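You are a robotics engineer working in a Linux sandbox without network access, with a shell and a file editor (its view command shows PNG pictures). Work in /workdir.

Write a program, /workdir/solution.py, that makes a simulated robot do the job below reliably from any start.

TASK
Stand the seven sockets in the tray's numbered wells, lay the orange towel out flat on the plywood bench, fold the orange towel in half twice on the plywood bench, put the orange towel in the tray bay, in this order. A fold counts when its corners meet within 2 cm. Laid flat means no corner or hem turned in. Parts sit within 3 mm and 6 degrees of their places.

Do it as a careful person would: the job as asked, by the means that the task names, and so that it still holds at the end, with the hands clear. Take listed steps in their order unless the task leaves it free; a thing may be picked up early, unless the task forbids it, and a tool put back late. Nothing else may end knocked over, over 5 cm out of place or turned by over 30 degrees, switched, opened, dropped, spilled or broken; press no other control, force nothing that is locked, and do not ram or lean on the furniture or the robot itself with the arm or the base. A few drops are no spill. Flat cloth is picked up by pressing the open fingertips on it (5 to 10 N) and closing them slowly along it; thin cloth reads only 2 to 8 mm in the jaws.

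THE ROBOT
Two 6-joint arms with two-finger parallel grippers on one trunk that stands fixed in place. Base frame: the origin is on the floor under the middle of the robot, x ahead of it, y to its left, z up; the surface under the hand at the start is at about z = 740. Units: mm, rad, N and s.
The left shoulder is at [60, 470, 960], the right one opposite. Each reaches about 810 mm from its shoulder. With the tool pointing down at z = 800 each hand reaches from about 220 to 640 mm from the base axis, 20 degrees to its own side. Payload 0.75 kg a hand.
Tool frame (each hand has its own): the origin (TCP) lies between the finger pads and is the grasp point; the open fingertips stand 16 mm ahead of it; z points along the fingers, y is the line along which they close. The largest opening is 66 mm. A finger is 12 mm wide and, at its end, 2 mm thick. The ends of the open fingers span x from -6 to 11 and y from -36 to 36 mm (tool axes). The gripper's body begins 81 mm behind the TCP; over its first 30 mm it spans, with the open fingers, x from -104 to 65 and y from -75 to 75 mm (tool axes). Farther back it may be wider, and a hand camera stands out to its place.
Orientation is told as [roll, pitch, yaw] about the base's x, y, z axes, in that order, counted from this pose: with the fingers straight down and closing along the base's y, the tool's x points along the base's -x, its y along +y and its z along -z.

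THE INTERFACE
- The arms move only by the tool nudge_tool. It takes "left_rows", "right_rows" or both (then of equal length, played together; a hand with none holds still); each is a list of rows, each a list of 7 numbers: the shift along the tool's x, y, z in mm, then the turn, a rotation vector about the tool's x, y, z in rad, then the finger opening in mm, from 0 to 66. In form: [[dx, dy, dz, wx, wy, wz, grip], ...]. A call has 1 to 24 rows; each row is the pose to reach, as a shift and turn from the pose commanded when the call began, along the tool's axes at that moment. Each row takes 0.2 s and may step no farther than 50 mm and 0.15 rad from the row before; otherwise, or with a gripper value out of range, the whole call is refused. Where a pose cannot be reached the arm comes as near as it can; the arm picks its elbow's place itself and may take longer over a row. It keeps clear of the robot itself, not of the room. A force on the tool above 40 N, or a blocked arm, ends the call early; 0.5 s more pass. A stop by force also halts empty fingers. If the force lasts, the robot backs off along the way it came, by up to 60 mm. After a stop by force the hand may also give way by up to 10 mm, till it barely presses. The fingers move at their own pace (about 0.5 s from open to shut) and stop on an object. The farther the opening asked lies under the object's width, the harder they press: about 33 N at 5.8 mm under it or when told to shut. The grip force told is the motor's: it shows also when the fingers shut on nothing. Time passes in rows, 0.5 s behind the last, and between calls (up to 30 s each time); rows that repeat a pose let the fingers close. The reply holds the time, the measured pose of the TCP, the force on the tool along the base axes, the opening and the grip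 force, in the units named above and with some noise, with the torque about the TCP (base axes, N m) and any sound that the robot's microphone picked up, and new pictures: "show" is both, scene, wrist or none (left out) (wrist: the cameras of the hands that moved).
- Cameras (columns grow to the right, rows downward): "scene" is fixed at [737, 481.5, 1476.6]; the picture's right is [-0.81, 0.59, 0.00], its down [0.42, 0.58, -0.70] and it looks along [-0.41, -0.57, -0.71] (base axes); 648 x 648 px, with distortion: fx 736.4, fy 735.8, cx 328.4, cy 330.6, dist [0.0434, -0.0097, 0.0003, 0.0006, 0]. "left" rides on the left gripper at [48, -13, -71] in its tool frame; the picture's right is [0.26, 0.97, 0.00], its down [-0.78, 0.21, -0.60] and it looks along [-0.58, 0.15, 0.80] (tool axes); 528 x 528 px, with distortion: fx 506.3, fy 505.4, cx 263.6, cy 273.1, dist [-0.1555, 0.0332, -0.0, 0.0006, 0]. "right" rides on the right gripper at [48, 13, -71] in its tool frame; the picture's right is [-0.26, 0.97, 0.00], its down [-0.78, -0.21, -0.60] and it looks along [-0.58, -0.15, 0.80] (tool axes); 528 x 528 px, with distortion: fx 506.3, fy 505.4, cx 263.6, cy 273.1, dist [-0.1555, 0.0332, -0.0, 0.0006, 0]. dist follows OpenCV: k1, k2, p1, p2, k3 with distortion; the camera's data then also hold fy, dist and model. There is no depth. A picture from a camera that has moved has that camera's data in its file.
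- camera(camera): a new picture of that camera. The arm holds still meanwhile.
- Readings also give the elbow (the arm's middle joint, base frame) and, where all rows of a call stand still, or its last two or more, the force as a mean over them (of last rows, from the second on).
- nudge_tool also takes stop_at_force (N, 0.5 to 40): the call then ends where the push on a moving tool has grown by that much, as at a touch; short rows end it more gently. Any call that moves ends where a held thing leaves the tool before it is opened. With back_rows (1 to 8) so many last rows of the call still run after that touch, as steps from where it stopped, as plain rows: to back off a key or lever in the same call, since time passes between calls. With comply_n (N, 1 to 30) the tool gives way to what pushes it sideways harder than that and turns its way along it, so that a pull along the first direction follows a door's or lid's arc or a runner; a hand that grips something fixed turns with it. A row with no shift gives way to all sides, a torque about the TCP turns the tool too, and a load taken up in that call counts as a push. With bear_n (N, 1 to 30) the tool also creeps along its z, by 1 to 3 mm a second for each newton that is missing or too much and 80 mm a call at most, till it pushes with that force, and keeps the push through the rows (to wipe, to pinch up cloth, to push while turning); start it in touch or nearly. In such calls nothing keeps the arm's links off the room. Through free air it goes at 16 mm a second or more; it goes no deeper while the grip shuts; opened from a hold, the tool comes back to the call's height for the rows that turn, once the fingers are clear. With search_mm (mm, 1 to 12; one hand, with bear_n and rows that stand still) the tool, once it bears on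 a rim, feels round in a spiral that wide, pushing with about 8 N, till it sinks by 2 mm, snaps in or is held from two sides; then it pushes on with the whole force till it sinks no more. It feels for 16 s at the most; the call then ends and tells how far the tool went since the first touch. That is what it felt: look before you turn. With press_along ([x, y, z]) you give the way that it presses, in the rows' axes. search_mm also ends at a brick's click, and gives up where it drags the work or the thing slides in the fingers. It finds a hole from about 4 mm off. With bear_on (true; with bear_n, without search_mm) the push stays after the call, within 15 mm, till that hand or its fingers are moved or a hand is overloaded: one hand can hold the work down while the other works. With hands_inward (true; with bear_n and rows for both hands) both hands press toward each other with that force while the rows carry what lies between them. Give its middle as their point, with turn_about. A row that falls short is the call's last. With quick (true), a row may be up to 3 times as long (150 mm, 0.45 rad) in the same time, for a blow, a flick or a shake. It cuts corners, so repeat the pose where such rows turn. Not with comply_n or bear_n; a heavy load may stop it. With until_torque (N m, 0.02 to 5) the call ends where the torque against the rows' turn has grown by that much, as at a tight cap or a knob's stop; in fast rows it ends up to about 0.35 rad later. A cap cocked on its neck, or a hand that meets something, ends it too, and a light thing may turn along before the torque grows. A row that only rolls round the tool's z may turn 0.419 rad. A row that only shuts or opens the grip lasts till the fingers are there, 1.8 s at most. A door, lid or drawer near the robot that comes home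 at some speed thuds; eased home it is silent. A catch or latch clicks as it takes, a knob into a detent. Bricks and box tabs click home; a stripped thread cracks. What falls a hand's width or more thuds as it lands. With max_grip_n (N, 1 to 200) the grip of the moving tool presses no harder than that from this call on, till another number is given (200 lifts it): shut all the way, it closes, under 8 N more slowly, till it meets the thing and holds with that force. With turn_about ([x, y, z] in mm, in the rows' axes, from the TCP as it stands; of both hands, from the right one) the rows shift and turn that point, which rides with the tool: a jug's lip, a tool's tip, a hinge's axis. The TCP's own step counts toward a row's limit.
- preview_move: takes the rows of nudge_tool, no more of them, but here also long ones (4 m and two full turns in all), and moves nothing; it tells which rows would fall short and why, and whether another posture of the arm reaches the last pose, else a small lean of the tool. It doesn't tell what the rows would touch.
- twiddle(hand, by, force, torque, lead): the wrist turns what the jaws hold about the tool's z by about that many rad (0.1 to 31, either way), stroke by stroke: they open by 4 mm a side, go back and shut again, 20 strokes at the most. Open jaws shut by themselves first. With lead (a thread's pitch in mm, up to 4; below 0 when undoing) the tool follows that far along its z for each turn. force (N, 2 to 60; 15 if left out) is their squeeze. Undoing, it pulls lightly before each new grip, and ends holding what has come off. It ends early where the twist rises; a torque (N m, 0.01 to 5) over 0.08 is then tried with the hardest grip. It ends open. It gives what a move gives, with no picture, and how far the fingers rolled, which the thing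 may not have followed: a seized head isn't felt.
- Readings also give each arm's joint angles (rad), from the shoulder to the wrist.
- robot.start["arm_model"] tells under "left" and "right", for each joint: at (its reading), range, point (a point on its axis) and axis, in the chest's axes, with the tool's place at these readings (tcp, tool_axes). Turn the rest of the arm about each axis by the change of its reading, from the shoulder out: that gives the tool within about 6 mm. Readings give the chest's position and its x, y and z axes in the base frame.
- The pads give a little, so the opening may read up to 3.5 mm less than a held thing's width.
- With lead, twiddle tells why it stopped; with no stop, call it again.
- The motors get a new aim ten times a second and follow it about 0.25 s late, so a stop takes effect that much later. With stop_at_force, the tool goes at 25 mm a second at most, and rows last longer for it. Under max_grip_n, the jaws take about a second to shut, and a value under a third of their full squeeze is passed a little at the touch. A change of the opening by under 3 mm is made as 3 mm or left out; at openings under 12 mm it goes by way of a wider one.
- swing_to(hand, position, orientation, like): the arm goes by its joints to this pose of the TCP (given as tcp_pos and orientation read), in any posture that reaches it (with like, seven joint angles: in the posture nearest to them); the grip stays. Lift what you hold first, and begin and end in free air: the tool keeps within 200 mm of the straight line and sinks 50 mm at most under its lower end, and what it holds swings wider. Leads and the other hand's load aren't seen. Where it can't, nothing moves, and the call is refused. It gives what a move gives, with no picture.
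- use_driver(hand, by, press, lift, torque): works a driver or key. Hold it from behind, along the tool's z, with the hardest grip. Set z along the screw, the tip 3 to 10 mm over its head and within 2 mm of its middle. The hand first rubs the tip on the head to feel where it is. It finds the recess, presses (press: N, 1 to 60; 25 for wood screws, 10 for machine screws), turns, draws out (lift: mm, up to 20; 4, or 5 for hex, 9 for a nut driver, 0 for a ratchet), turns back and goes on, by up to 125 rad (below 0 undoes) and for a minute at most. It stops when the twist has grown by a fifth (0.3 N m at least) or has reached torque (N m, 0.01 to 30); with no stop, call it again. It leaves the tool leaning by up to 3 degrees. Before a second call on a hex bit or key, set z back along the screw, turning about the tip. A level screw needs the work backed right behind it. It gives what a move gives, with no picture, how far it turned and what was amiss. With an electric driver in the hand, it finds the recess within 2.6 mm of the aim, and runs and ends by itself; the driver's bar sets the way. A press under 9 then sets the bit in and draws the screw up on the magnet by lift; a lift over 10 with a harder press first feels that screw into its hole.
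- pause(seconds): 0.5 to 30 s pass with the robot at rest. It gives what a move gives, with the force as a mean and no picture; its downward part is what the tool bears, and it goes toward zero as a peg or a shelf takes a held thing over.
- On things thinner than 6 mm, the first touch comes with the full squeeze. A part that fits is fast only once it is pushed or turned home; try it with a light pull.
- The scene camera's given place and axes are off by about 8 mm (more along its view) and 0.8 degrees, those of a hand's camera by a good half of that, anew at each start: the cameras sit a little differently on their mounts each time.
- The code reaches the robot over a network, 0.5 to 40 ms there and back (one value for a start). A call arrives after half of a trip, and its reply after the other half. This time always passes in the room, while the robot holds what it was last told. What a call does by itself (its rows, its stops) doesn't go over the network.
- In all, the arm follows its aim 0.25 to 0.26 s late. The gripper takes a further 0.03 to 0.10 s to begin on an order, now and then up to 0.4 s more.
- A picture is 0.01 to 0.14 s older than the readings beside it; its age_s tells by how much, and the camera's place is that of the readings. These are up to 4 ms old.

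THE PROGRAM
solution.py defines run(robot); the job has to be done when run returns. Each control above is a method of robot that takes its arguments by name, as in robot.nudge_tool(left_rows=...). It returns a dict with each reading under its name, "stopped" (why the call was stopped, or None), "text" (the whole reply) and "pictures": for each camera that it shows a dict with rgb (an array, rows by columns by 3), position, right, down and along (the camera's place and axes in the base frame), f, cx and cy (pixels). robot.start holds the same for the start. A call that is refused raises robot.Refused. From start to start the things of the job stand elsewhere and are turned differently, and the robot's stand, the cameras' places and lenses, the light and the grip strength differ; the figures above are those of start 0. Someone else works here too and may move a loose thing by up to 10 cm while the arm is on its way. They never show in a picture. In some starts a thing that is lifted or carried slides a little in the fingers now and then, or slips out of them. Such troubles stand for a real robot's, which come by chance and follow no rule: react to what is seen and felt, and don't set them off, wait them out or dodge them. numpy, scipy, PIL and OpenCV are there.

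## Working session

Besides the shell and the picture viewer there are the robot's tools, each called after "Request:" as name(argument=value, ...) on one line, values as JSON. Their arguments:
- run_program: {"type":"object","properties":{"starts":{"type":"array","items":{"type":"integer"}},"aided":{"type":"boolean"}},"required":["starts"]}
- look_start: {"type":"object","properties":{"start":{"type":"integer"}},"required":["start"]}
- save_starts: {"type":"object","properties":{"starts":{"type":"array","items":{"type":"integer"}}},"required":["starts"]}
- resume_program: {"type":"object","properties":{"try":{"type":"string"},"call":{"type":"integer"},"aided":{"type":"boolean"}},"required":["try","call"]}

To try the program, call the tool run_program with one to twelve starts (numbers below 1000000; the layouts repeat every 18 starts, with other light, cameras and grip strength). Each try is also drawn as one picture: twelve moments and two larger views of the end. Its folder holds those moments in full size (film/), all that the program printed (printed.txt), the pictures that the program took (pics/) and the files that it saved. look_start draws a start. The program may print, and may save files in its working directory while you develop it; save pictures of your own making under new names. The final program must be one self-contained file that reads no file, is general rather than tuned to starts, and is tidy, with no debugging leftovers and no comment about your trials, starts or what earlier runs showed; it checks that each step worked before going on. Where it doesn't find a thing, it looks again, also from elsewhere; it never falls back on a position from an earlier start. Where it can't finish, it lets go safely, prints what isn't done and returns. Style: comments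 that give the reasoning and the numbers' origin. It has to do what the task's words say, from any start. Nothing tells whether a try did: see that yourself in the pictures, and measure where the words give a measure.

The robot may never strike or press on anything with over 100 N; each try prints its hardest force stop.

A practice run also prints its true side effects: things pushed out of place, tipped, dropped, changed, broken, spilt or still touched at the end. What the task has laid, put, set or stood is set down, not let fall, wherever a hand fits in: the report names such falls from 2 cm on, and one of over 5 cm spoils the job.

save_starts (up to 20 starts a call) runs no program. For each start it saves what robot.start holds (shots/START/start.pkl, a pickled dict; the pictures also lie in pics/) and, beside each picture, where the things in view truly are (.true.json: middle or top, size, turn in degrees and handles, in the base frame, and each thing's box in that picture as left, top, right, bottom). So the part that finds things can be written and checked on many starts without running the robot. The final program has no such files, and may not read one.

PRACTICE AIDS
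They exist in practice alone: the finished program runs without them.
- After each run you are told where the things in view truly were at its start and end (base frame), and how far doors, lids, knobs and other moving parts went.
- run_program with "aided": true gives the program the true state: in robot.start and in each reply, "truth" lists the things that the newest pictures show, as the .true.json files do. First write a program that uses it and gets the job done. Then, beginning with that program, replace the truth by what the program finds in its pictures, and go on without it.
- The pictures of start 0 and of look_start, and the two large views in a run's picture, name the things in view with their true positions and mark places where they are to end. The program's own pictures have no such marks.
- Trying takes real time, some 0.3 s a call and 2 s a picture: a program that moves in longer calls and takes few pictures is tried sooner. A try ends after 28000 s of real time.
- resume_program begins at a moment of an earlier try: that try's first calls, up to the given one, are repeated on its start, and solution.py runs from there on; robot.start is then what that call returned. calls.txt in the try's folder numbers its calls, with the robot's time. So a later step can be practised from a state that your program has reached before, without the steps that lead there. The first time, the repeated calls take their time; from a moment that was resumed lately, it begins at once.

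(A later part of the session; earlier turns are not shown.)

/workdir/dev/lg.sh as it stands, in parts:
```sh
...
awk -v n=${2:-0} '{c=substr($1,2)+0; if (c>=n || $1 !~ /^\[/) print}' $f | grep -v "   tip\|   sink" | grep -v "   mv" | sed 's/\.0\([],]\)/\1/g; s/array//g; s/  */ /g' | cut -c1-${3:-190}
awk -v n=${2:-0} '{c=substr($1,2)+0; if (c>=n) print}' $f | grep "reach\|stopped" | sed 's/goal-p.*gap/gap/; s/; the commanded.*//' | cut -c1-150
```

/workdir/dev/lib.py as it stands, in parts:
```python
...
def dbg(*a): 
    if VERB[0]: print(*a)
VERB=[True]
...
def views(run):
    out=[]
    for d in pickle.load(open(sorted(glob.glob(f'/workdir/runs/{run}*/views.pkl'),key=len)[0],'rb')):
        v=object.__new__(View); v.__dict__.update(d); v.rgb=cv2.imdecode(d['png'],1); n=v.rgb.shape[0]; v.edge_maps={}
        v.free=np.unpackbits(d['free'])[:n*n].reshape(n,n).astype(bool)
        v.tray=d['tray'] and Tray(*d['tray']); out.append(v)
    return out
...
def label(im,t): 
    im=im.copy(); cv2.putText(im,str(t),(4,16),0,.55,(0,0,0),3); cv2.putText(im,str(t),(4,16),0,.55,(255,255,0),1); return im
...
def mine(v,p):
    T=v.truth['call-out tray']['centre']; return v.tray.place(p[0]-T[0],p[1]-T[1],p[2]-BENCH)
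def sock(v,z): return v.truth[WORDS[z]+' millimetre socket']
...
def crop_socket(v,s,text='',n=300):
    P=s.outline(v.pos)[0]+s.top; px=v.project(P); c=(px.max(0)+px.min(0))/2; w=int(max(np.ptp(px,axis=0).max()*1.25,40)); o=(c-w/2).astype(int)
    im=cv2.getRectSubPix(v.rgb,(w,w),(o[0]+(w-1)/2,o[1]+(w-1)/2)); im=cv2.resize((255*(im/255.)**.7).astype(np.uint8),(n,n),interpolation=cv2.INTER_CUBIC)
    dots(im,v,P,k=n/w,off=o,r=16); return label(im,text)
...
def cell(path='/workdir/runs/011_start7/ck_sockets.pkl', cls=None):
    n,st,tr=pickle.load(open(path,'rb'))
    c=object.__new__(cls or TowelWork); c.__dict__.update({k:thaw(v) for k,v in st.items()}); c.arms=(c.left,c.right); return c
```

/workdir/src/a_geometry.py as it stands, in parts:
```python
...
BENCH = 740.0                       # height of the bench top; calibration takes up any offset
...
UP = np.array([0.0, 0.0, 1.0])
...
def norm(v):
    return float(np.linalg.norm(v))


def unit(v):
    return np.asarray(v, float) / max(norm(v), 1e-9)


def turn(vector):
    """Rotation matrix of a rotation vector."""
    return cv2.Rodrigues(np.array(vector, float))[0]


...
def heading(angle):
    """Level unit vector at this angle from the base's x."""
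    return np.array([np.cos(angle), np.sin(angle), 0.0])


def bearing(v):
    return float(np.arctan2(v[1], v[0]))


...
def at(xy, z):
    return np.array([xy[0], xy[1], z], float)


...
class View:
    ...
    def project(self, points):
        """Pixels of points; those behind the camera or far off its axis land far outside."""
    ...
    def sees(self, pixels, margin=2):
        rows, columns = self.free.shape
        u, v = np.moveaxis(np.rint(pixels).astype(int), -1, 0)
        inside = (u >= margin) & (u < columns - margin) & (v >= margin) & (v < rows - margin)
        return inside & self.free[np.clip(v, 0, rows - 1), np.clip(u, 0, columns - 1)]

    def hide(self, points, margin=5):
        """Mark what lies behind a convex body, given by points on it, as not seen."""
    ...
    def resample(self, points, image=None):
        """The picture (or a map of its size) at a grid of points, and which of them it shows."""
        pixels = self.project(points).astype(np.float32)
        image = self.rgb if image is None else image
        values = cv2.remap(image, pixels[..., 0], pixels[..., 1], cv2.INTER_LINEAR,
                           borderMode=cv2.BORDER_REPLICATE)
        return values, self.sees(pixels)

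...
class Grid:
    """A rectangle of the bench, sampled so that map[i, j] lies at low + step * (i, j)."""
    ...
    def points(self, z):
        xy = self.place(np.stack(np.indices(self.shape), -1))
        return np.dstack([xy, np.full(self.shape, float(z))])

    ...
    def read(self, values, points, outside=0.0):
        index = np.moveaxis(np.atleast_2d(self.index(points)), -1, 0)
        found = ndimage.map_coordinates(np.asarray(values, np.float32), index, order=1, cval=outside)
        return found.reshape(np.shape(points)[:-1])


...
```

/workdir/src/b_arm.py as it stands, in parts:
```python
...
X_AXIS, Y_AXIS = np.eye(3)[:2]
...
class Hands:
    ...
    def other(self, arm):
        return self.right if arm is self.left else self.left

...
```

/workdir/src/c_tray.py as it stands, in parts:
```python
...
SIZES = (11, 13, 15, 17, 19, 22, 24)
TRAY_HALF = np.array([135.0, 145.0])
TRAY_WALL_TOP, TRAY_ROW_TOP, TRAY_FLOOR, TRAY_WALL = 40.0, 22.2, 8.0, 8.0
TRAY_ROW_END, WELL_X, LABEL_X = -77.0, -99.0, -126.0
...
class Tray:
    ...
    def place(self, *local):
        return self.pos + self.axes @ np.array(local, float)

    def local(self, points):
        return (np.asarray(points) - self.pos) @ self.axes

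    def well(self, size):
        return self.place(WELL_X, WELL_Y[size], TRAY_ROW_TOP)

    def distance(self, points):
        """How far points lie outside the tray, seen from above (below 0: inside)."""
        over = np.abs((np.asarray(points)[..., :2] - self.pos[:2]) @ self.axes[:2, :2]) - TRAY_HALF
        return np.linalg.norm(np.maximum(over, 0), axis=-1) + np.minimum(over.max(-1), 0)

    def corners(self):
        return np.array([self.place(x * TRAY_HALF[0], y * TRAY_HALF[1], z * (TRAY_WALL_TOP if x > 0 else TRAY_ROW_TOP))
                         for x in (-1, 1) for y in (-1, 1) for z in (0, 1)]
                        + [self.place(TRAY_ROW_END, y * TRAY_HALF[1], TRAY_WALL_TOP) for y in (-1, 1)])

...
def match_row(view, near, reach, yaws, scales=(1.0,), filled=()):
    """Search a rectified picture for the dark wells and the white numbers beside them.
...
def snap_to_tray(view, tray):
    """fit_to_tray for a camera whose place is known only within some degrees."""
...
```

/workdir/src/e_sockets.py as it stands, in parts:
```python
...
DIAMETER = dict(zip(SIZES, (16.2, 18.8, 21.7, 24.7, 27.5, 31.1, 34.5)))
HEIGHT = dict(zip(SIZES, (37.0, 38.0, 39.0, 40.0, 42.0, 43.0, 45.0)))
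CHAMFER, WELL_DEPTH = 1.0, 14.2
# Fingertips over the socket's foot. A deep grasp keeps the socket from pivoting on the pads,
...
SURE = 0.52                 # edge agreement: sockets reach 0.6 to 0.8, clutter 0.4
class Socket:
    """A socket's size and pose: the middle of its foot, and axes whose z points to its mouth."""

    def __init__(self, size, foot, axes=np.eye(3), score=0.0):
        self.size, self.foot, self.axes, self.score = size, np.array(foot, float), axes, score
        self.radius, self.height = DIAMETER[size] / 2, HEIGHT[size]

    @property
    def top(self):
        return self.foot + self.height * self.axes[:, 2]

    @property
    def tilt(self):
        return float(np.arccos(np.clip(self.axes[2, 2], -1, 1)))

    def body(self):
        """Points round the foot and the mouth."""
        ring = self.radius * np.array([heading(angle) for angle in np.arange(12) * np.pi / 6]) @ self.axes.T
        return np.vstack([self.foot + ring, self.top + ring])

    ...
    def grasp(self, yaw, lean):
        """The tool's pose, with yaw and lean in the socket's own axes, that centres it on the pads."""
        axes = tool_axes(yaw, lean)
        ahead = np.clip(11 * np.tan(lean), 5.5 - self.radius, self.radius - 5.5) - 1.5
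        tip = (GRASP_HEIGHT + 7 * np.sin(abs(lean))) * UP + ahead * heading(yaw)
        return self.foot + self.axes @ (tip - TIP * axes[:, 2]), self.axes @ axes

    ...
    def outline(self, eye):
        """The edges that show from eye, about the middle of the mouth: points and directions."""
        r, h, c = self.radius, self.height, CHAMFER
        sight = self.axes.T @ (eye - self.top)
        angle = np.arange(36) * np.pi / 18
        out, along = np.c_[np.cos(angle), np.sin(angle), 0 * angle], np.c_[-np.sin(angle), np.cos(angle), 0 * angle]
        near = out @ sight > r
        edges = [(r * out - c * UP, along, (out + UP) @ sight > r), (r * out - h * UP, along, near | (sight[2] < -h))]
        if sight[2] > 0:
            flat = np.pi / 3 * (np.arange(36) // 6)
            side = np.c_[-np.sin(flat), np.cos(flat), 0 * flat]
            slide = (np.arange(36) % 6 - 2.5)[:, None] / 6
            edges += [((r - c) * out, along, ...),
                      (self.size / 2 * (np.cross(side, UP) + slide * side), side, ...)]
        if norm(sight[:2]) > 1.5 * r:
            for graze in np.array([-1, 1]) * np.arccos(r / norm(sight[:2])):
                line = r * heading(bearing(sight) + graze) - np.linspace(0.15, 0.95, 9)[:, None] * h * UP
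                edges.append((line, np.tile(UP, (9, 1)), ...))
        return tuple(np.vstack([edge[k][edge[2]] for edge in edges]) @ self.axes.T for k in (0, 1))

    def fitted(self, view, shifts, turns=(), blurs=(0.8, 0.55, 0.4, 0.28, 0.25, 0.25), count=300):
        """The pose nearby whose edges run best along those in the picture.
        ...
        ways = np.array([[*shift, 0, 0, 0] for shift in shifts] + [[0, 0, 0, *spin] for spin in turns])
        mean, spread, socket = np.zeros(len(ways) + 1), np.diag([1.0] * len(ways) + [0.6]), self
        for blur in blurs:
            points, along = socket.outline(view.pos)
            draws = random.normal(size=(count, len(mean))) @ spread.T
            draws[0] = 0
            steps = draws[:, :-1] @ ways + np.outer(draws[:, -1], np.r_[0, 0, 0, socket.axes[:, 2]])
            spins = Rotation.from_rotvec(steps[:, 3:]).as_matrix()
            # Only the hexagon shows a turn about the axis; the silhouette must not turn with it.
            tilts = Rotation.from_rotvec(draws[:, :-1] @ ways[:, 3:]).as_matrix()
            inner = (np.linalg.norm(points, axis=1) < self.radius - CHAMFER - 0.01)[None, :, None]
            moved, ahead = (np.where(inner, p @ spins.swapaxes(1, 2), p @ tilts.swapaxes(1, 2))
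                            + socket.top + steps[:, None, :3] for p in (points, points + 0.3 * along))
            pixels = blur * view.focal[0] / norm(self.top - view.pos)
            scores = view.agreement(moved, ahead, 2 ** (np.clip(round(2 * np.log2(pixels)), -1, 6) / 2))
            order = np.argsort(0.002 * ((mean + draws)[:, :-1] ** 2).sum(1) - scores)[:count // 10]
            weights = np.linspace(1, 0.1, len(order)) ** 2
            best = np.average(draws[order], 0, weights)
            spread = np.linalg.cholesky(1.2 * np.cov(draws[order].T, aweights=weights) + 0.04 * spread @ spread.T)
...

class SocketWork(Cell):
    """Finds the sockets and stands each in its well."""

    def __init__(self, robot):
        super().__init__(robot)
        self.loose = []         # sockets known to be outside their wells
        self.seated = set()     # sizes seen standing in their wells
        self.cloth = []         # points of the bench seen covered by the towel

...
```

```bash
cd /workdir/runs && sed -n '1,/SOCKETS/p' 036_start14/log.txt | sed 's/\.0\([],]\)/\1/g; s/array//g; s/  */ /g' | grep "TRANSFER\|check\|stopped\|in hand\|close\|SOCKETS\|STUCK" | sed 's/goal-p.*\] F/F/; s/np.float64//' | cut -c1-150 | tail -n +5; grep -c "held thing left" 036*/log.txt 022*/log.txt 011*/log.txt | tr '\n' ' '; for r in 036* 022* 011*; do sed -n '1,/SOCKETS/p' $r/log.txt | grep "held thing left" | sed "s/^/$r /" | sed 's/goal-p.*gap/gap/' | cut -c1-140; done
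```

```text
[62 105s] TRANSFER 11 [375.6 99.1 739.9] to [452.2 291.6 748. ] 2.86 left
[64 108s] close (11, ([-0.8, 1.4, 0.4]), (0.7023280322216678))
[71 118s] in hand 0.79 foot [ 4. 1.1 15. ] change [-2.9 1.4 2.1] 0.76
[94 137s] check 11 0.71 [-2.4 0.9 -2.6] 1.37
[122 195s] TRANSFER 19 [373.7 232.7 740.1] to [452.2 149.8 748. ] 2.87 left
[125 204s] close (19, ([-0.5, 0.8, 0.2]), (0.673832930261539))
[132 213s] in hand 0.82 foot [ 4.5 1.4 14.8] change [-1.9 1.3 1.9] 0.70
[146 225s] check 19 0.71 [-1.2 0.5 -0.1] 0.34
[146 225s] TRANSFER 13 [385.5 183.3 740. ] to [449.3 261.1 748. ] 2.90 left
[148 229s] close (13, ([-0.5, 0.9, 0.3]), (0.7147507061647289))
[155 237s] in hand 0.79 foot [ 4.2 1.8 14.2] change [-3.2 2.1 2.2] 1.61
[169 249s] check 13 0.70 [-1.3 -0.3 -0.5] 0.51
[169 249s] TRANSFER 22 [372. 18. 739.9] to [451.2 107.3 748. ] 3.09 left
[171 253s] close (22, ([-1. , 0.3, 0.5]), (0.6796970377620372))
[177 261s] mv l tip [404.1 59.8 817.6] F [-0.9 1.7 -0.6] gap 0.00 stopped in row 6 (left hand): the held thing left the tool; the commanded pose is no
[210 335s] TRANSFER 17 [374.8 298.6 739.9] to [450.4 190.5 748. ] 2.95 left
[213 345s] close (17, ([-0.5, -0. , 0.2]), (0.6956995628059284))
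[220 353s] in hand 0.81 foot [ 3.5 1.7 13.1] change [-0.5 1.4 0.6] 0.83
[232 364s] check 17 0.73 [-1. -0.3 -0.1] 1.71
[232 364s] TRANSFER 15 [320.3 269.4 740.1] to [449.8 227.6 748. ] 3.30 left
[234 367s] close (15, ([-0.8, -0.3, -0.4]), (0.6575544356080941))
[241 375s] in hand 0.79 foot [ 2.8 1.3 14.4] change [-1.6 2.6 1.2] 1.01
[254 386s] check 15 0.70 [-0.4 1.1 -0.4] 2.12
[254 386s] TRANSFER 19 [657.9 370.1 739.8] to [450.1 150.5 748. ] 4.70 left
[256 390s] close None
[289 466s] TRANSFER 19 [657.9 370.4 739.9] to [450.1 150.5 748. ] 5.01 left
[292 476s] close None
[326 552s] TRANSFER 19 [657.7 370.1 739.8] to [450.1 150.5 748. ] 4.79 left
[329 561s] close None
[362 634s] STUCK sockets not in their wells: [11, 22]
[365 640s] SOCKETS 11:0.5/0 13:0.5/0 15:1.3/0 17:0.7/0 19:0.5/0 22:137.7/90 24:2.8/0 [550, 175, 760] -89.00
036_start11/log.txt:3 036_start13/log.txt:3 036_start14/log.txt:6 036_start3/log.txt:6 036_start4/log.txt:1 036_start5/log.txt:3 036_start6/log.txt:5 036_start7/log.txt:3 022_start0/log.txt:1 022_start1/log.txt:0 022_start11/log.txt:0 022_start2/log.txt:1 011_start15/log.txt:0 011_start5/log.txt:0 011_start7/log.txt:1 036_start13 [102 153s]    mv l tip [356.6 147.1 831.3] gap 0.00 stopped in row 6 (left hand): the held thing left the tool; the commanded po
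036_start14 [177 261s]    mv l tip [404.1  59.8 817.6] gap 0.00 stopped in row 6 (left hand): the held thing left the tool; the commanded po
036_start7 [90 155s]    mv l tip [325.1  36.7 818.9] gap 0.00 stopped in row 6 (left hand): the held thing left the tool; the commanded pose
022_start0 [99 144s]    mv l tip [371.9 148.6 830.9] gap 0.00 stopped in row 5 (left hand): the held thing left the tool; the commanded pose
022_start2 [71 114s]    mv l tip [409.7  93.6 818.8] gap 0.00 stopped in row 5 (left hand): the held thing left the tool; the commanded pose
011_start7 [173 235s]    mv l tip [370.8  77.3 818.1] gap 0.00 stopped in row 6 (left hand): the held thing left the tool; the commanded pos
```

```bash
cd /workdir/dev && cat > /tmp/a.py <<'E'
import sys; sys.path.insert(0,'/workdir/dev')
from lib import *
ims=[]
for r,z in (('036_start13',15),('036_start14',22),('022_start0',17)):
    vs=views(r); k=0
    last=[v for v in vs if sock(v,z).get('tilt',0)>45]
    print(r, sock(last[0],z), sock(last[-1],z)['centre'])
    for v in last:
        if v.cam=='scene': continue
        p=mine(v,sock(v,z)['centre']); c=v.project(p)
        if v.sees(c[None],30)[0] and k<8 and (k<4 or v.call%3==0):
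            px=int(80*v.focal[0]/norm(p-v.pos)); im=cv2.getRectSubPix(v.rgb,(px,px),tuple(map(float,c)))
            ims.append(label(cv2.resize(im,(198,198),interpolation=cv2.INTER_CUBIC),f'{v.call} {norm(p-v.pos):.0f}')); k+=1
    while len(ims)%8: ims.append(ims[0]*0)
cv2.imwrite('/tmp/o.png',np.vstack([np.hstack(ims[i:i+8]) for i in range(0,len(ims),8)])[...,::-1])
E
python3 /tmp/a.py
```

```text
036_start13 {'name': 'fifteen millimetre socket', 'centre': [282.0, 176.0, 751.0], 'size': [22.0, 22.0, 39.0], 'yaw': 33.0, 'tilt': 90, 'foot_top_z': [738.0, 764.0]} [282.0, 176.0, 751.0]
036_start14 {'name': 'twenty-two millimetre socket', 'centre': [391.0, -14.0, 756.0], 'size': [31.0, 32.0, 43.0], 'yaw': -154.0, 'tilt': 90, 'foot_top_z': [733.0, 778.0]} [410.0, 4.0, 755.0]
022_start0 {'name': 'seventeen millimetre socket', 'centre': [321.0, 114.0, 753.0], 'size': [25.0, 25.0, 40.0], 'yaw': -17.0, 'tilt': 90, 'foot_top_z': [736.0, 769.0]} [321.0, 114.0, 753.0]
```

View /tmp/o.png

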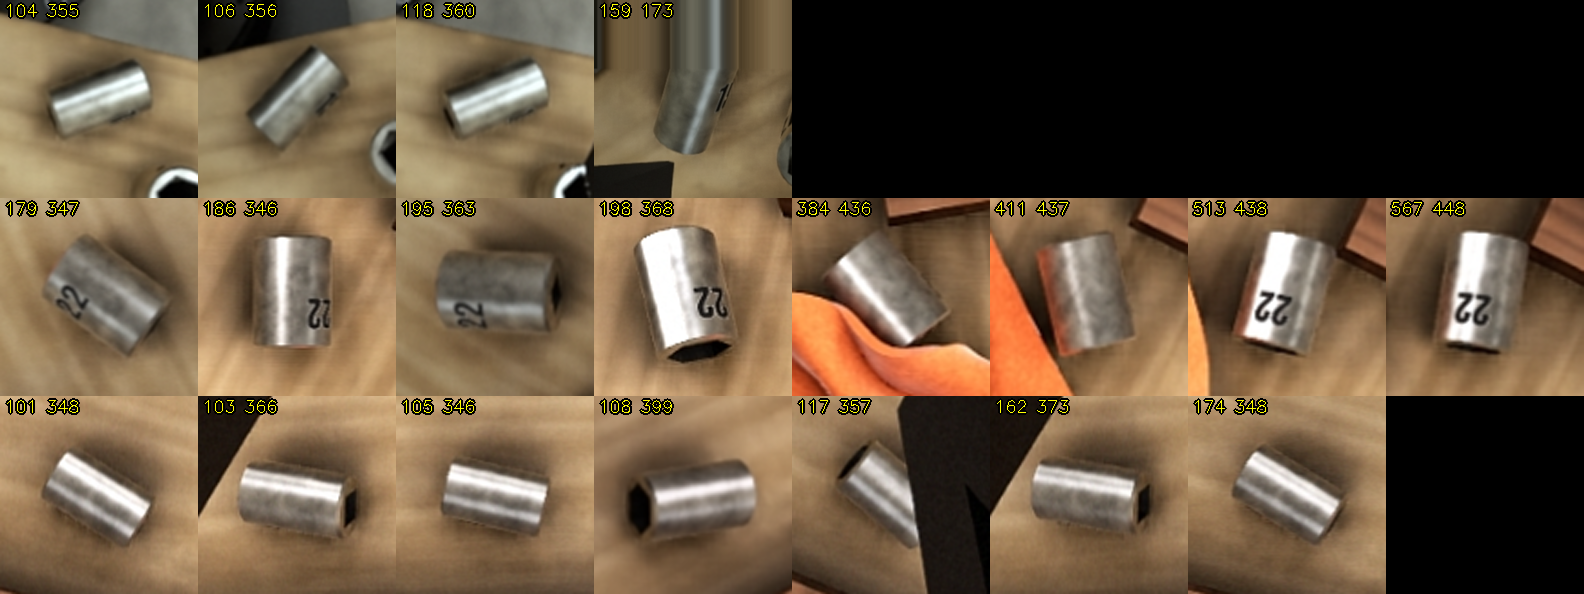

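```bash
cd /workdir/runs && for r in 036_start7 022_start2 011_start7; do echo $r; sed -n '1,/SOCKETS/p' $r/log.txt | grep "TRANSFER\|held thing left\|close None" | grep -B1 -A7 "held thing" | sed 's/goal-p.*//' | cut -c1-100| awk 'NR==1{s=$4} NR<=2|| $4==s'; done; for r in 036* 022* 011*; do echo $r $(sed -n '1,/SOCKETS/p' $r/log.txt | grep -B4 "close None" | grep TRANSFER | cut -c1-50 | head -2); done; cat ../dev/mk.sh; sed -n 110,189p ../src/c_tray.py | grep "^def"; cd ../dev; python3 -c "
from lib import *
c=cell(); print(c.left.upper,c.left.fore,c.left.hand)"
```

```text
036_start7
[81 138s] TRANSFER 11 [298.  -11.6 739.9] to [405.4 142.7 748. ] 2.94 left
[90 155s]    mv l tip [325.1  36.7 818.9] 
[101 176s] TRANSFER 11 [296.9  -7.7 739.9] to [405.4 142.7 748. ] 2.96 left
[175 257s] TRANSFER 11 [291.5 153.9 740.1] to [408.  142.5 748. ] 3.16 left
022_start2
[63 103s] TRANSFER 22 [382.  70. 740.] to [451.5 108.4 748. ] 2.86 left
[71 114s]    mv l tip [409.7  93.6 818.8] 
[101 153s] TRANSFER 22 [378.1  76.3 740.1] to [450.4 109.3 748. ] 2.88 left
011_start7
[163 221s] TRANSFER 15 [343.2  51.1 740.1] to [404.7  76.3 748. ] 3.21 left
[173 235s]    mv l tip [370.8  77.3 818.1] 
036_start11 [45 81s] TRANSFER 22 [381.8 4.6 740.1] to [453.5
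036_start13
036_start14 [254 386s] TRANSFER 19 [657.9 370.1 739.8] to [450 [289 466s] TRANSFER 19 [657.9 370.4 739.9] to [450
036_start3
036_start4
036_start5 [138 184s] TRANSFER 19 [336.4 202.4 739.9] to [406
036_start6
036_start7 [69 112s] TRANSFER 22 [311.5 -59.3 739.9] to [405.
022_start0 [156 240s] TRANSFER 22 [312.8 259.4 739.9] to [406
022_start1
022_start11
022_start2
011_start15 [164 222s] TRANSFER 15 [339. 162.4 740. ] to [404
011_start5
011_start7
#!/bin/bash
cd /workdir; cat src/[a-y]_*.py dev/harness.py dev/tw.py dev/$1.py > solution.py; python3 dev/names.py solution.py; date
def snap_to_tray(view, tray):
def fit_fingertips(arm, views, opening):
def solve_calibration(arms, tray, sightings):
305.87523600317826 300.0368477370738 199.73449877274584
```

```bash
cd /workdir && sed -n 110,135p src/c_tray.py; cd runs; for r in 036* 022* 011*; do grep "\] tray [0-9]* \[" $r/log.txt | awk '{printf "%s ", $4}'; echo -n "| of "; grep -c "in hand" $r/log.txt; done; grep -h "check" 036*/log.txt | awk '{print $5}' | sort -n | sed -n '1,3p'; grep -A1 -B1 "close None" 036_start5/log.txt | cut -c1-200 | head; grep "TRANSFER 19" 036_start5/log.txt
```

```text
        step, left, information = robust_fit(misses, step, np.asarray(spread, float), max(reach / 2.5, 1.0))
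    return view.moved(step, pivot), information, int((np.abs(left) < 1.0).sum())


def snap_to_tray(view, tray):
    """fit_to_tray for a camera whose place is known only within some degrees."""
    yaws, here = tray.yaw + np.radians(np.arange(-10, 10.1, 1.25)), tray.place(WELL_X, 0, TRAY_ROW_TOP)
    fits = []
    for _, seen, scale in match_row(view, here, 65, yaws, (0.96, 1.0, 1.04)):
        back = turn((tray.yaw - seen.yaw) * UP)
        guess = view.placed(here + back @ (view.pos - seen.place(WELL_X, 0, TRAY_ROW_TOP)) / scale, view.axes @ back.T)
        fits.append(fit_to_tray(guess, tray, (14, 10, 7, 5, 3, 2), [0.06] * 3 + [8.0] * 3))
    return max(fits, key=lambda fit: fit[2])


def fit_fingertips(arm, views, opening):
    """Find the camera's place on the hand from the fingers; False if they do not show.

    The black fingers are what stays put while warm-coloured wood passes behind them.
    """
    warmth = cv2.GaussianBlur(np.mean([v.rgb for v in views], 0).astype(np.float32) @ np.float32([1, 0, -0.8]), (0, 0), 1.0)
    dark, light = np.percentile(warmth, [5, 55])
    image = np.clip((warmth - dark) / (0.7 * (light - dark)), 0, 1)
    outline = Outline()
    for s in (-1, 1):
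        near, far = np.array([5.2, s * opening / 2, TIP]), np.array([-5.2, s * opening / 2, TIP])
77 87 78 22 35 39 33 | of 7
90 56 64 21 37 | of 6
24 79 60 89 49 35 | of 6
120 26 37 67 38 63 20 | of 7
33 117 58 46 46 41 41 | of 7
31 99 53 86 37 56 46 | of 7
21 78 33 45 26 35 29 | of 7
40 74 51 17 47 50 37 | of 8
23 52 87 23 58 33 | of 7
69 28 50 26 68 24 44 | of 7
69 115 66 42 36 39 32 | of 7
30 86 46 51 61 48 41 | of 7
49 60 66 29 88 43 49 | of 8
67 102 86 36 61 33 15 | of 7
47 64 48 43 48 39 | of 7
0.65
0.67
0.68
[139 187s]    mv l tip [332.2 209.  820.5] goal-p [-2.7  2.9 -5.2] rot [0.6 0.4 0.1] F [ 0.2 -0.4  2.1] gap 65.80  
[140 187s] close None
[141 191s]    mv l tip [338.6 196.7 991.9] goal-p [ 0.8  0.7 -0.1] rot [0.1 0.  0.2] F [-3.   2.6 -2.1] gap 65.80  
[138 184s] TRANSFER 19 [336.4 202.4 739.9] to [406.  145.5 748. ] 3.28 left
[142 191s] TRANSFER 19 [309.1 289.8 739.9] to [406.  145.5 748. ] 3.16 left
```

```bash
cd /workdir && cp -r src src_bak_1630 && python3 - <<'E'
p='src/c_tray.py'; s=open(p).read()
s=s.replace('''    def corners(self):
        return np.array([self.place(x * TRAY_HALF[0]''','''    def ground(self, point):
        """The height at which a thing rests: on the bench, in the bay or a well, or on the row."""
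        if self.distance(point) > 0:
            return BENCH
        sunk = self.local(point)[0] > TRAY_ROW_END or any(norm((self.well(size) - point)[:2]) < 5 for size in SIZES)
        return BENCH + (TRAY_FLOOR if sunk else TRAY_ROW_TOP)

    def corners(self):
        return np.array([self.place(x * TRAY_HALF[0]''')
s=s.replace('''def snap_to_tray(view, tray):''','''def snap_to_tray(view, tray, reach=65, filled=()):''')
s=s.replace("match_row(view, here, 65, yaws, (0.96, 1.0, 1.04))","match_row(view, here, reach, yaws, (0.96, 1.0, 1.04), filled)")
open(p,'w').write(s)

p='src/e_sockets.py'; s=open(p).read()
s=s.replace("CHAMFER, WELL_DEPTH = 1.0, 14.2","CHAMFER, DRIVE, WELL_DEPTH = 1.0, 9.5, 14.2")
s=s.replace('''    @property
    def top(self):
        return self.foot + self.height * self.axes[:, 2]
''','''    @classmethod
    def lying(cls, size, ground, towards):
        """A socket on its side over a point of the ground, with its mouth towards a bearing."""
        axes = turn(towards * UP) @ turn(np.pi / 2 * Y_AXIS)
        return cls(size, ground + DIAMETER[size] / 2 * UP - HEIGHT[size] / 2 * axes[:, 2], axes)

    @property
    def top(self):
        return self.foot + self.height * self.axes[:, 2]

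    @property
    def middle(self):
        return (self.foot + self.top) / 2

    @property
    def fallen(self):
        return self.tilt > 0.8
''')
s=s.replace("ahead = np.clip(11 * np.tan(lean), 5.5 - self.radius, self.radius - 5.5) - 1.5","ahead = np.clip(11 * np.tan(lean) - 1.5, 7 - self.radius, self.radius - 7)")
s=s.replace('''        if sight[2] > 0:
            flat = np.pi / 3 * (np.arange(36) // 6)
            side = np.c_[-np.sin(flat), np.cos(flat), 0 * flat]
            slide = (np.arange(36) % 6 - 2.5)[:, None] / 6
            edges += [((r - c) * out, along, ...),
                      (self.size / 2 * (np.cross(side, UP) + slide * side), side, ...)]
''','''        if not -h < sight[2] < 0:       # an end shows: the mouth's hexagon, or the square drive in the foot
            z, flats, width = (0, 6, self.size) if sight[2] > 0 else (-h, 4, DRIVE)
            flat, slide = np.divmod((np.arange(36) + 0.5) * flats / 36, 1)
            side = np.c_[-np.sin(flat * 2 * np.pi / flats), np.cos(flat * 2 * np.pi / flats), 0 * flat]
            hole = width / 2 * (np.cross(side, UP) + 6 / flats * (slide[:, None] - 0.5) * side)
            edges += [((r - c) * out + z * UP, along, ...), (hole + z * UP, side, ...)]
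''')
s=s.replace("# Only the hexagon shows","# Only the hole shows")
s=s.replace("inner = (np.linalg.norm(points, axis=1) < self.radius - CHAMFER - 0.01)[None, :, None]","inner = (np.linalg.norm(np.cross(points, socket.axes[:, 2]), axis=1) < self.radius - CHAMFER - 0.01)[None, :, None]")
s=s.replace('''class SocketWork(Cell):''','''def fit_lying(view, tray, size, middle, towards):
    """A socket lying about along a bearing, fitted with its mouth at the one end and at the other."""
    guesses = (Socket.lying(size, at(middle, tray.ground(middle)), towards + k * np.pi) for k in (0, 1))
    return [guess.fitted(view, np.diag([2.5, 2.5, 0.5]), [0.08 * UP], (1.2, 0.8, 0.55, 0.4, 0.28, 0.25), 200) for guess in guesses]


def spot_lying(view, tray, near, reach, sizes):
    """The fallen sockets of these sizes round a point: patches of grey steel on the warm wood."""
    grid = Grid(near[:2] - reach, near[:2] + reach, 1.0)
    points, (red, _, blue) = grid.points(BENCH + 14), cv2.split(cv2.GaussianBlur(view.rgb.astype(np.float32), (0, 0), 1.0) + 8)
    warmth, seen = view.resample(points, np.log(red / blue))
    seen &= tray.local(points)[..., 0] > -255
    labels, count = ndimage.label(ndimage.binary_opening(seen & (warmth < 0.55 * np.median(warmth[seen])), iterations=3))
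    found = []
    for label in range(1, count + 1):
        patch = points[labels == label]
        middle, sides, angle = cv2.minAreaRect(patch[:, :2].astype(np.float32))
        likely = sorted((size for size in sizes if 0.5 < len(patch) / (DIAMETER[size] * HEIGHT[size]) < 1.6),
                        key=lambda size: abs(DIAMETER[size] - min(sides)))
        fits = [fit for size in likely[:3] for k in (0, 1) if 28 < sides[k] < 62
                for fit in fit_lying(view, tray, size, at(middle, BENCH), np.radians(angle + 90 * k))]
        dbg("   patch", np.round(middle), np.round(sides), [(f.size, round(float(f.score), 2)) for f in fits]) if fits else None  #DBG
        found += sorted((fit for fit in fits if fit.score > SURE), key=lambda fit: -fit.score)[:1]
    return found


class SocketWork(Cell):''')
open(p,'w').write(s)
E
cat > /tmp/a.py <<'E'
import sys; sys.path.insert(0,'/workdir/dev')
from lib import *
ims=[]; VERB[0]=False
for r,z in (('036_start13',15),('036_start14',22),('022_start0',17)):
    vs=views(r); k=0
    for v in vs:
        if v.cam=='scene' or v.tag!='survey' or sock(v,z).get('tilt',0)<45: continue
        p=mine(v,sock(v,z)['centre']); c=v.project(p)
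        if v.sees(c[None],30)[0] and k<8:
            for y in SIZES:
                if y!=z: v.hide(Socket(y,mine(v,sock(v,y)['centre'])-HEIGHT[y]/2*UP).body(),2)
            t=time.time(); F=spot_lying(v,v.tray,p,190,SIZES)
            print(r,v.call,f'{time.time()-t:.1f}s',[(f.size,(f.middle-p).round(1),round(np.degrees(bearing(f.axes[:,2]))),round(float(f.score),2)) for f in F],end=' ')
            if F:
                f=F[0]; print([round(float(g.score),2) for g in fit_lying(v,v.tray,f.size,f.middle,bearing(f.axes[:,2]))], 'sight',round(float(unit(v.pos-f.middle)@f.axes[:,2]),2),end='')
                ims.append(crop_socket(v,f,v.call,198))
            print(); k+=1
while len(ims)%8: ims.append(ims[0]*0)
cv2.imwrite('/tmp/o.png',np.vstack([np.hstack(ims[i:i+8]) for i in range(0,len(ims),8)])[...,::-1])
E
cd dev; python3 /tmp/a.py | sed 's/array//g'
```

```text
036_start13 104 0.2s [(13, ([-1.2, -0.1, -1.4]), 125, 0.62)] [0.62, 0.61] sight -0.14
036_start13 106 0.1s [(15, ([-0.4,  0.5, -0.3]), 123, 0.59)] [0.58, 0.56] sight -0.04
036_start13 118 0.2s [(11, ([-1.4,  0.8, -3.2]), 127, 0.56)] [0.56, 0.58] sight -0.18
036_start14 179 0.2s [(19, ([-1.6,  1.3, -2. ]), -63, 0.56)] [0.58, 0.54] sight -0.15
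036_start14 186 0.1s [(19, ([-1. ,  0.9, -1.5]), -63, 0.59)] [0.59, 0.59] sight 0.03
036_start14 195 0.2s [] 
036_start14 198 0.2s [(19, ([-1.9, -0.1, -1.9]), -65, 0.67)] [0.68, 0.55] sight 0.32
036_start14 265 0.1s [(19, ([ 0.3,  0.7, -1.4]), -64, 0.61)] [0.62, 0.6] sight 0.03
036_start14 274 0.2s [] 
036_start14 277 0.2s [(19, ([-0.7, -0.4, -1.7]), -65, 0.69)] [0.69, 0.55] sight 0.32
036_start14 302 0.1s [(19, ([ 0.1,  0.7, -1.3]), -64, 0.6)] [0.6, 0.59] sight 0.03
022_start0 101 0.2s [(11, ([ 0.6,  1.3, -4.8]), -106, 0.66)] [0.67, 0.6] sight -0.07
022_start0 103 0.2s [(17, ([ 1.8,  1.1, -0.3]), -105, 0.56)] [0.56, 0.51] sight -0.35
022_start0 105 0.1s [(15, ([ 1.9, -0.7, -1.5]), -104, 0.56)] [0.55, 0.56] sight -0.05
022_start0 108 0.2s [(11, ([ 0.1, -0.7, -4.5]), 74, 0.61)] [0.61, 0.59] sight -0.47
022_start0 115 0.2s [(15, ([ 2.3, -0.3, -1.9]), -106, 0.63)] [0.63, 0.58] sight -0.13
022_start0 117 0.4s [] 
022_start0 160 0.2s [(17, ([ 0.6,  2. , -0.6]), -105, 0.56)] [0.56, 0.53] sight -0.36
022_start0 162 0.2s [(17, ([ 1.2,  1.4, -0.6]), -103, 0.55)] [0.56, 0.5] sight -0.36
```

View /tmp/o.png

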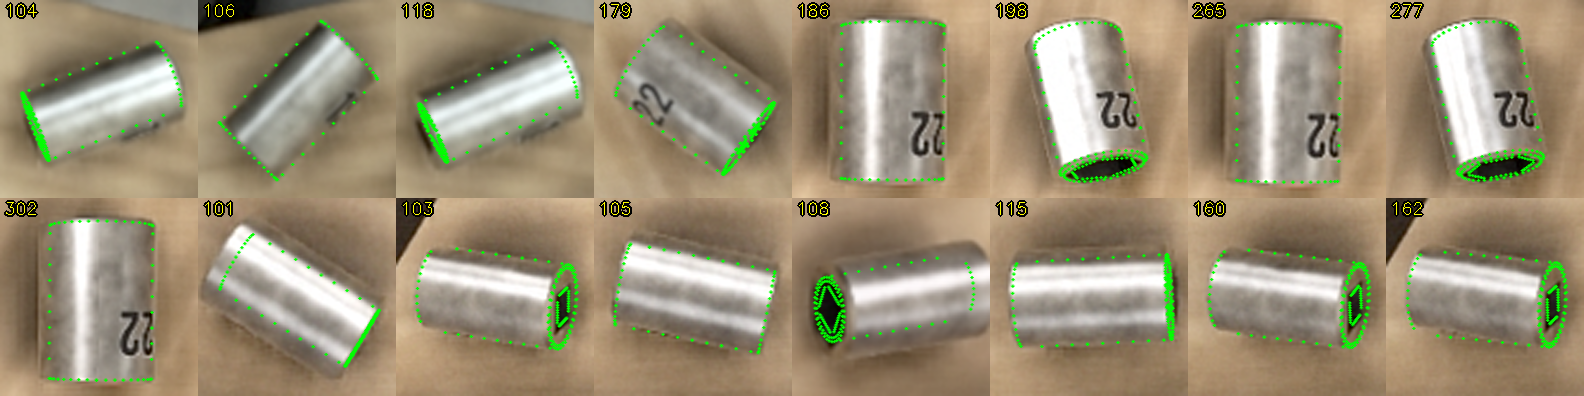

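```bash
cd /workdir/dev && cat > /tmp/a.py <<'E'
import sys; sys.path.insert(0,'/workdir/dev')
import lib
from lib import *
ims=[]; VERB[0]=False
for r,z,b in (('036_start13',15,123),('036_start14',22,-64),('022_start0',17,-107)):
    for v in views(r):
        if v.cam=='scene' or sock(v,z).get('tilt',0)<45 or (z==22 and v.call>370): continue
        p=mine(v,sock(v,z)['centre']); c=v.project(p); s=float(unit(v.pos-p)@heading(np.radians(b)))
        if v.sees(c[None],30)[0] and abs(s)>0.28 and len(ims)<16:
            out=[]
            for D in (8,9.5,11,12.7,14,15.5):
                lib.DRIVE=D; F=fit_lying(v,v.tray,z,p,np.radians(b)); out.append([round(float(f.score),2) for f in F])
            print(z,v.call,round(s,2),round(norm(v.pos-p)),out)
            lib.DRIVE=12.7; ims.append(crop_socket(v,fit_lying(v,v.tray,z,p,np.radians(b))[0],v.call,198))
while len(ims)%8: ims.append(ims[0]*0)
cv2.imwrite('/tmp/o.png',np.vstack([np.hstack(ims[i:i+8]) for i in range(0,len(ims),8)])[...,::-1])
E
python3 /tmp/a.py | sed 's/array//g'
```

```text
15 159 0.47 173 [[0.17, 0.12], [0.17, 0.12], [0.17, 0.12], [0.17, 0.12], [0.17, 0.12], [0.17, 0.12]]
15 181 -0.63 250 [[0.61, 0.48], [0.62, 0.48], [0.59, 0.48], [0.49, 0.48], [0.46, 0.48], [0.45, 0.48]]
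22 195 -0.3 363 [[0.53, 0.46], [0.53, 0.46], [0.53, 0.46], [0.53, 0.46], [0.51, 0.46], [0.5, 0.46]]
22 198 0.32 368 [[0.65, 0.56], [0.65, 0.57], [0.65, 0.56], [0.65, 0.57], [0.65, 0.59], [0.65, 0.62]]
22 274 -0.31 363 [[0.57, 0.51], [0.58, 0.51], [0.58, 0.51], [0.58, 0.51], [0.56, 0.51], [0.55, 0.51]]
22 277 0.32 369 [[0.64, 0.53], [0.64, 0.54], [0.64, 0.54], [0.64, 0.56], [0.64, 0.57], [0.64, 0.59]]
22 311 -0.31 363 [[0.55, 0.5], [0.55, 0.5], [0.56, 0.5], [0.56, 0.5], [0.55, 0.5], [0.53, 0.5]]
22 314 0.32 368 [[0.63, 0.54], [0.63, 0.55], [0.63, 0.55], [0.63, 0.56], [0.63, 0.58], [0.63, 0.59]]
22 347 -0.31 363 [[0.56, 0.5], [0.57, 0.5], [0.57, 0.5], [0.57, 0.5], [0.56, 0.5], [0.55, 0.5]]
22 350 0.32 369 [[0.64, 0.54], [0.64, 0.55], [0.64, 0.55], [0.64, 0.55], [0.64, 0.58], [0.64, 0.6]]
17 103 -0.36 366 [[0.55, 0.51], [0.56, 0.51], [0.58, 0.51], [0.58, 0.51], [0.57, 0.51], [0.53, 0.51]]
17 108 0.47 399 [[0.64, 0.53], [0.64, 0.56], [0.64, 0.57], [0.64, 0.59], [0.64, 0.59], [0.64, 0.59]]
17 160 -0.36 375 [[0.52, 0.52], [0.56, 0.52], [0.57, 0.52], [0.58, 0.52], [0.57, 0.52], [0.53, 0.52]]
17 162 -0.36 373 [[0.51, 0.5], [0.55, 0.5], [0.57, 0.5], [0.57, 0.5], [0.55, 0.5], [0.5, 0.5]]
17 167 0.48 402 [[0.62, 0.54], [0.62, 0.56], [0.62, 0.58], [0.62, 0.6], [0.62, 0.61], [0.62, 0.61]]
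17 215 -0.62 217 [[0.41, 0.49], [0.49, 0.49], [0.55, 0.49], [0.57, 0.49], [0.55, 0.49], [0.47, 0.49]]
```

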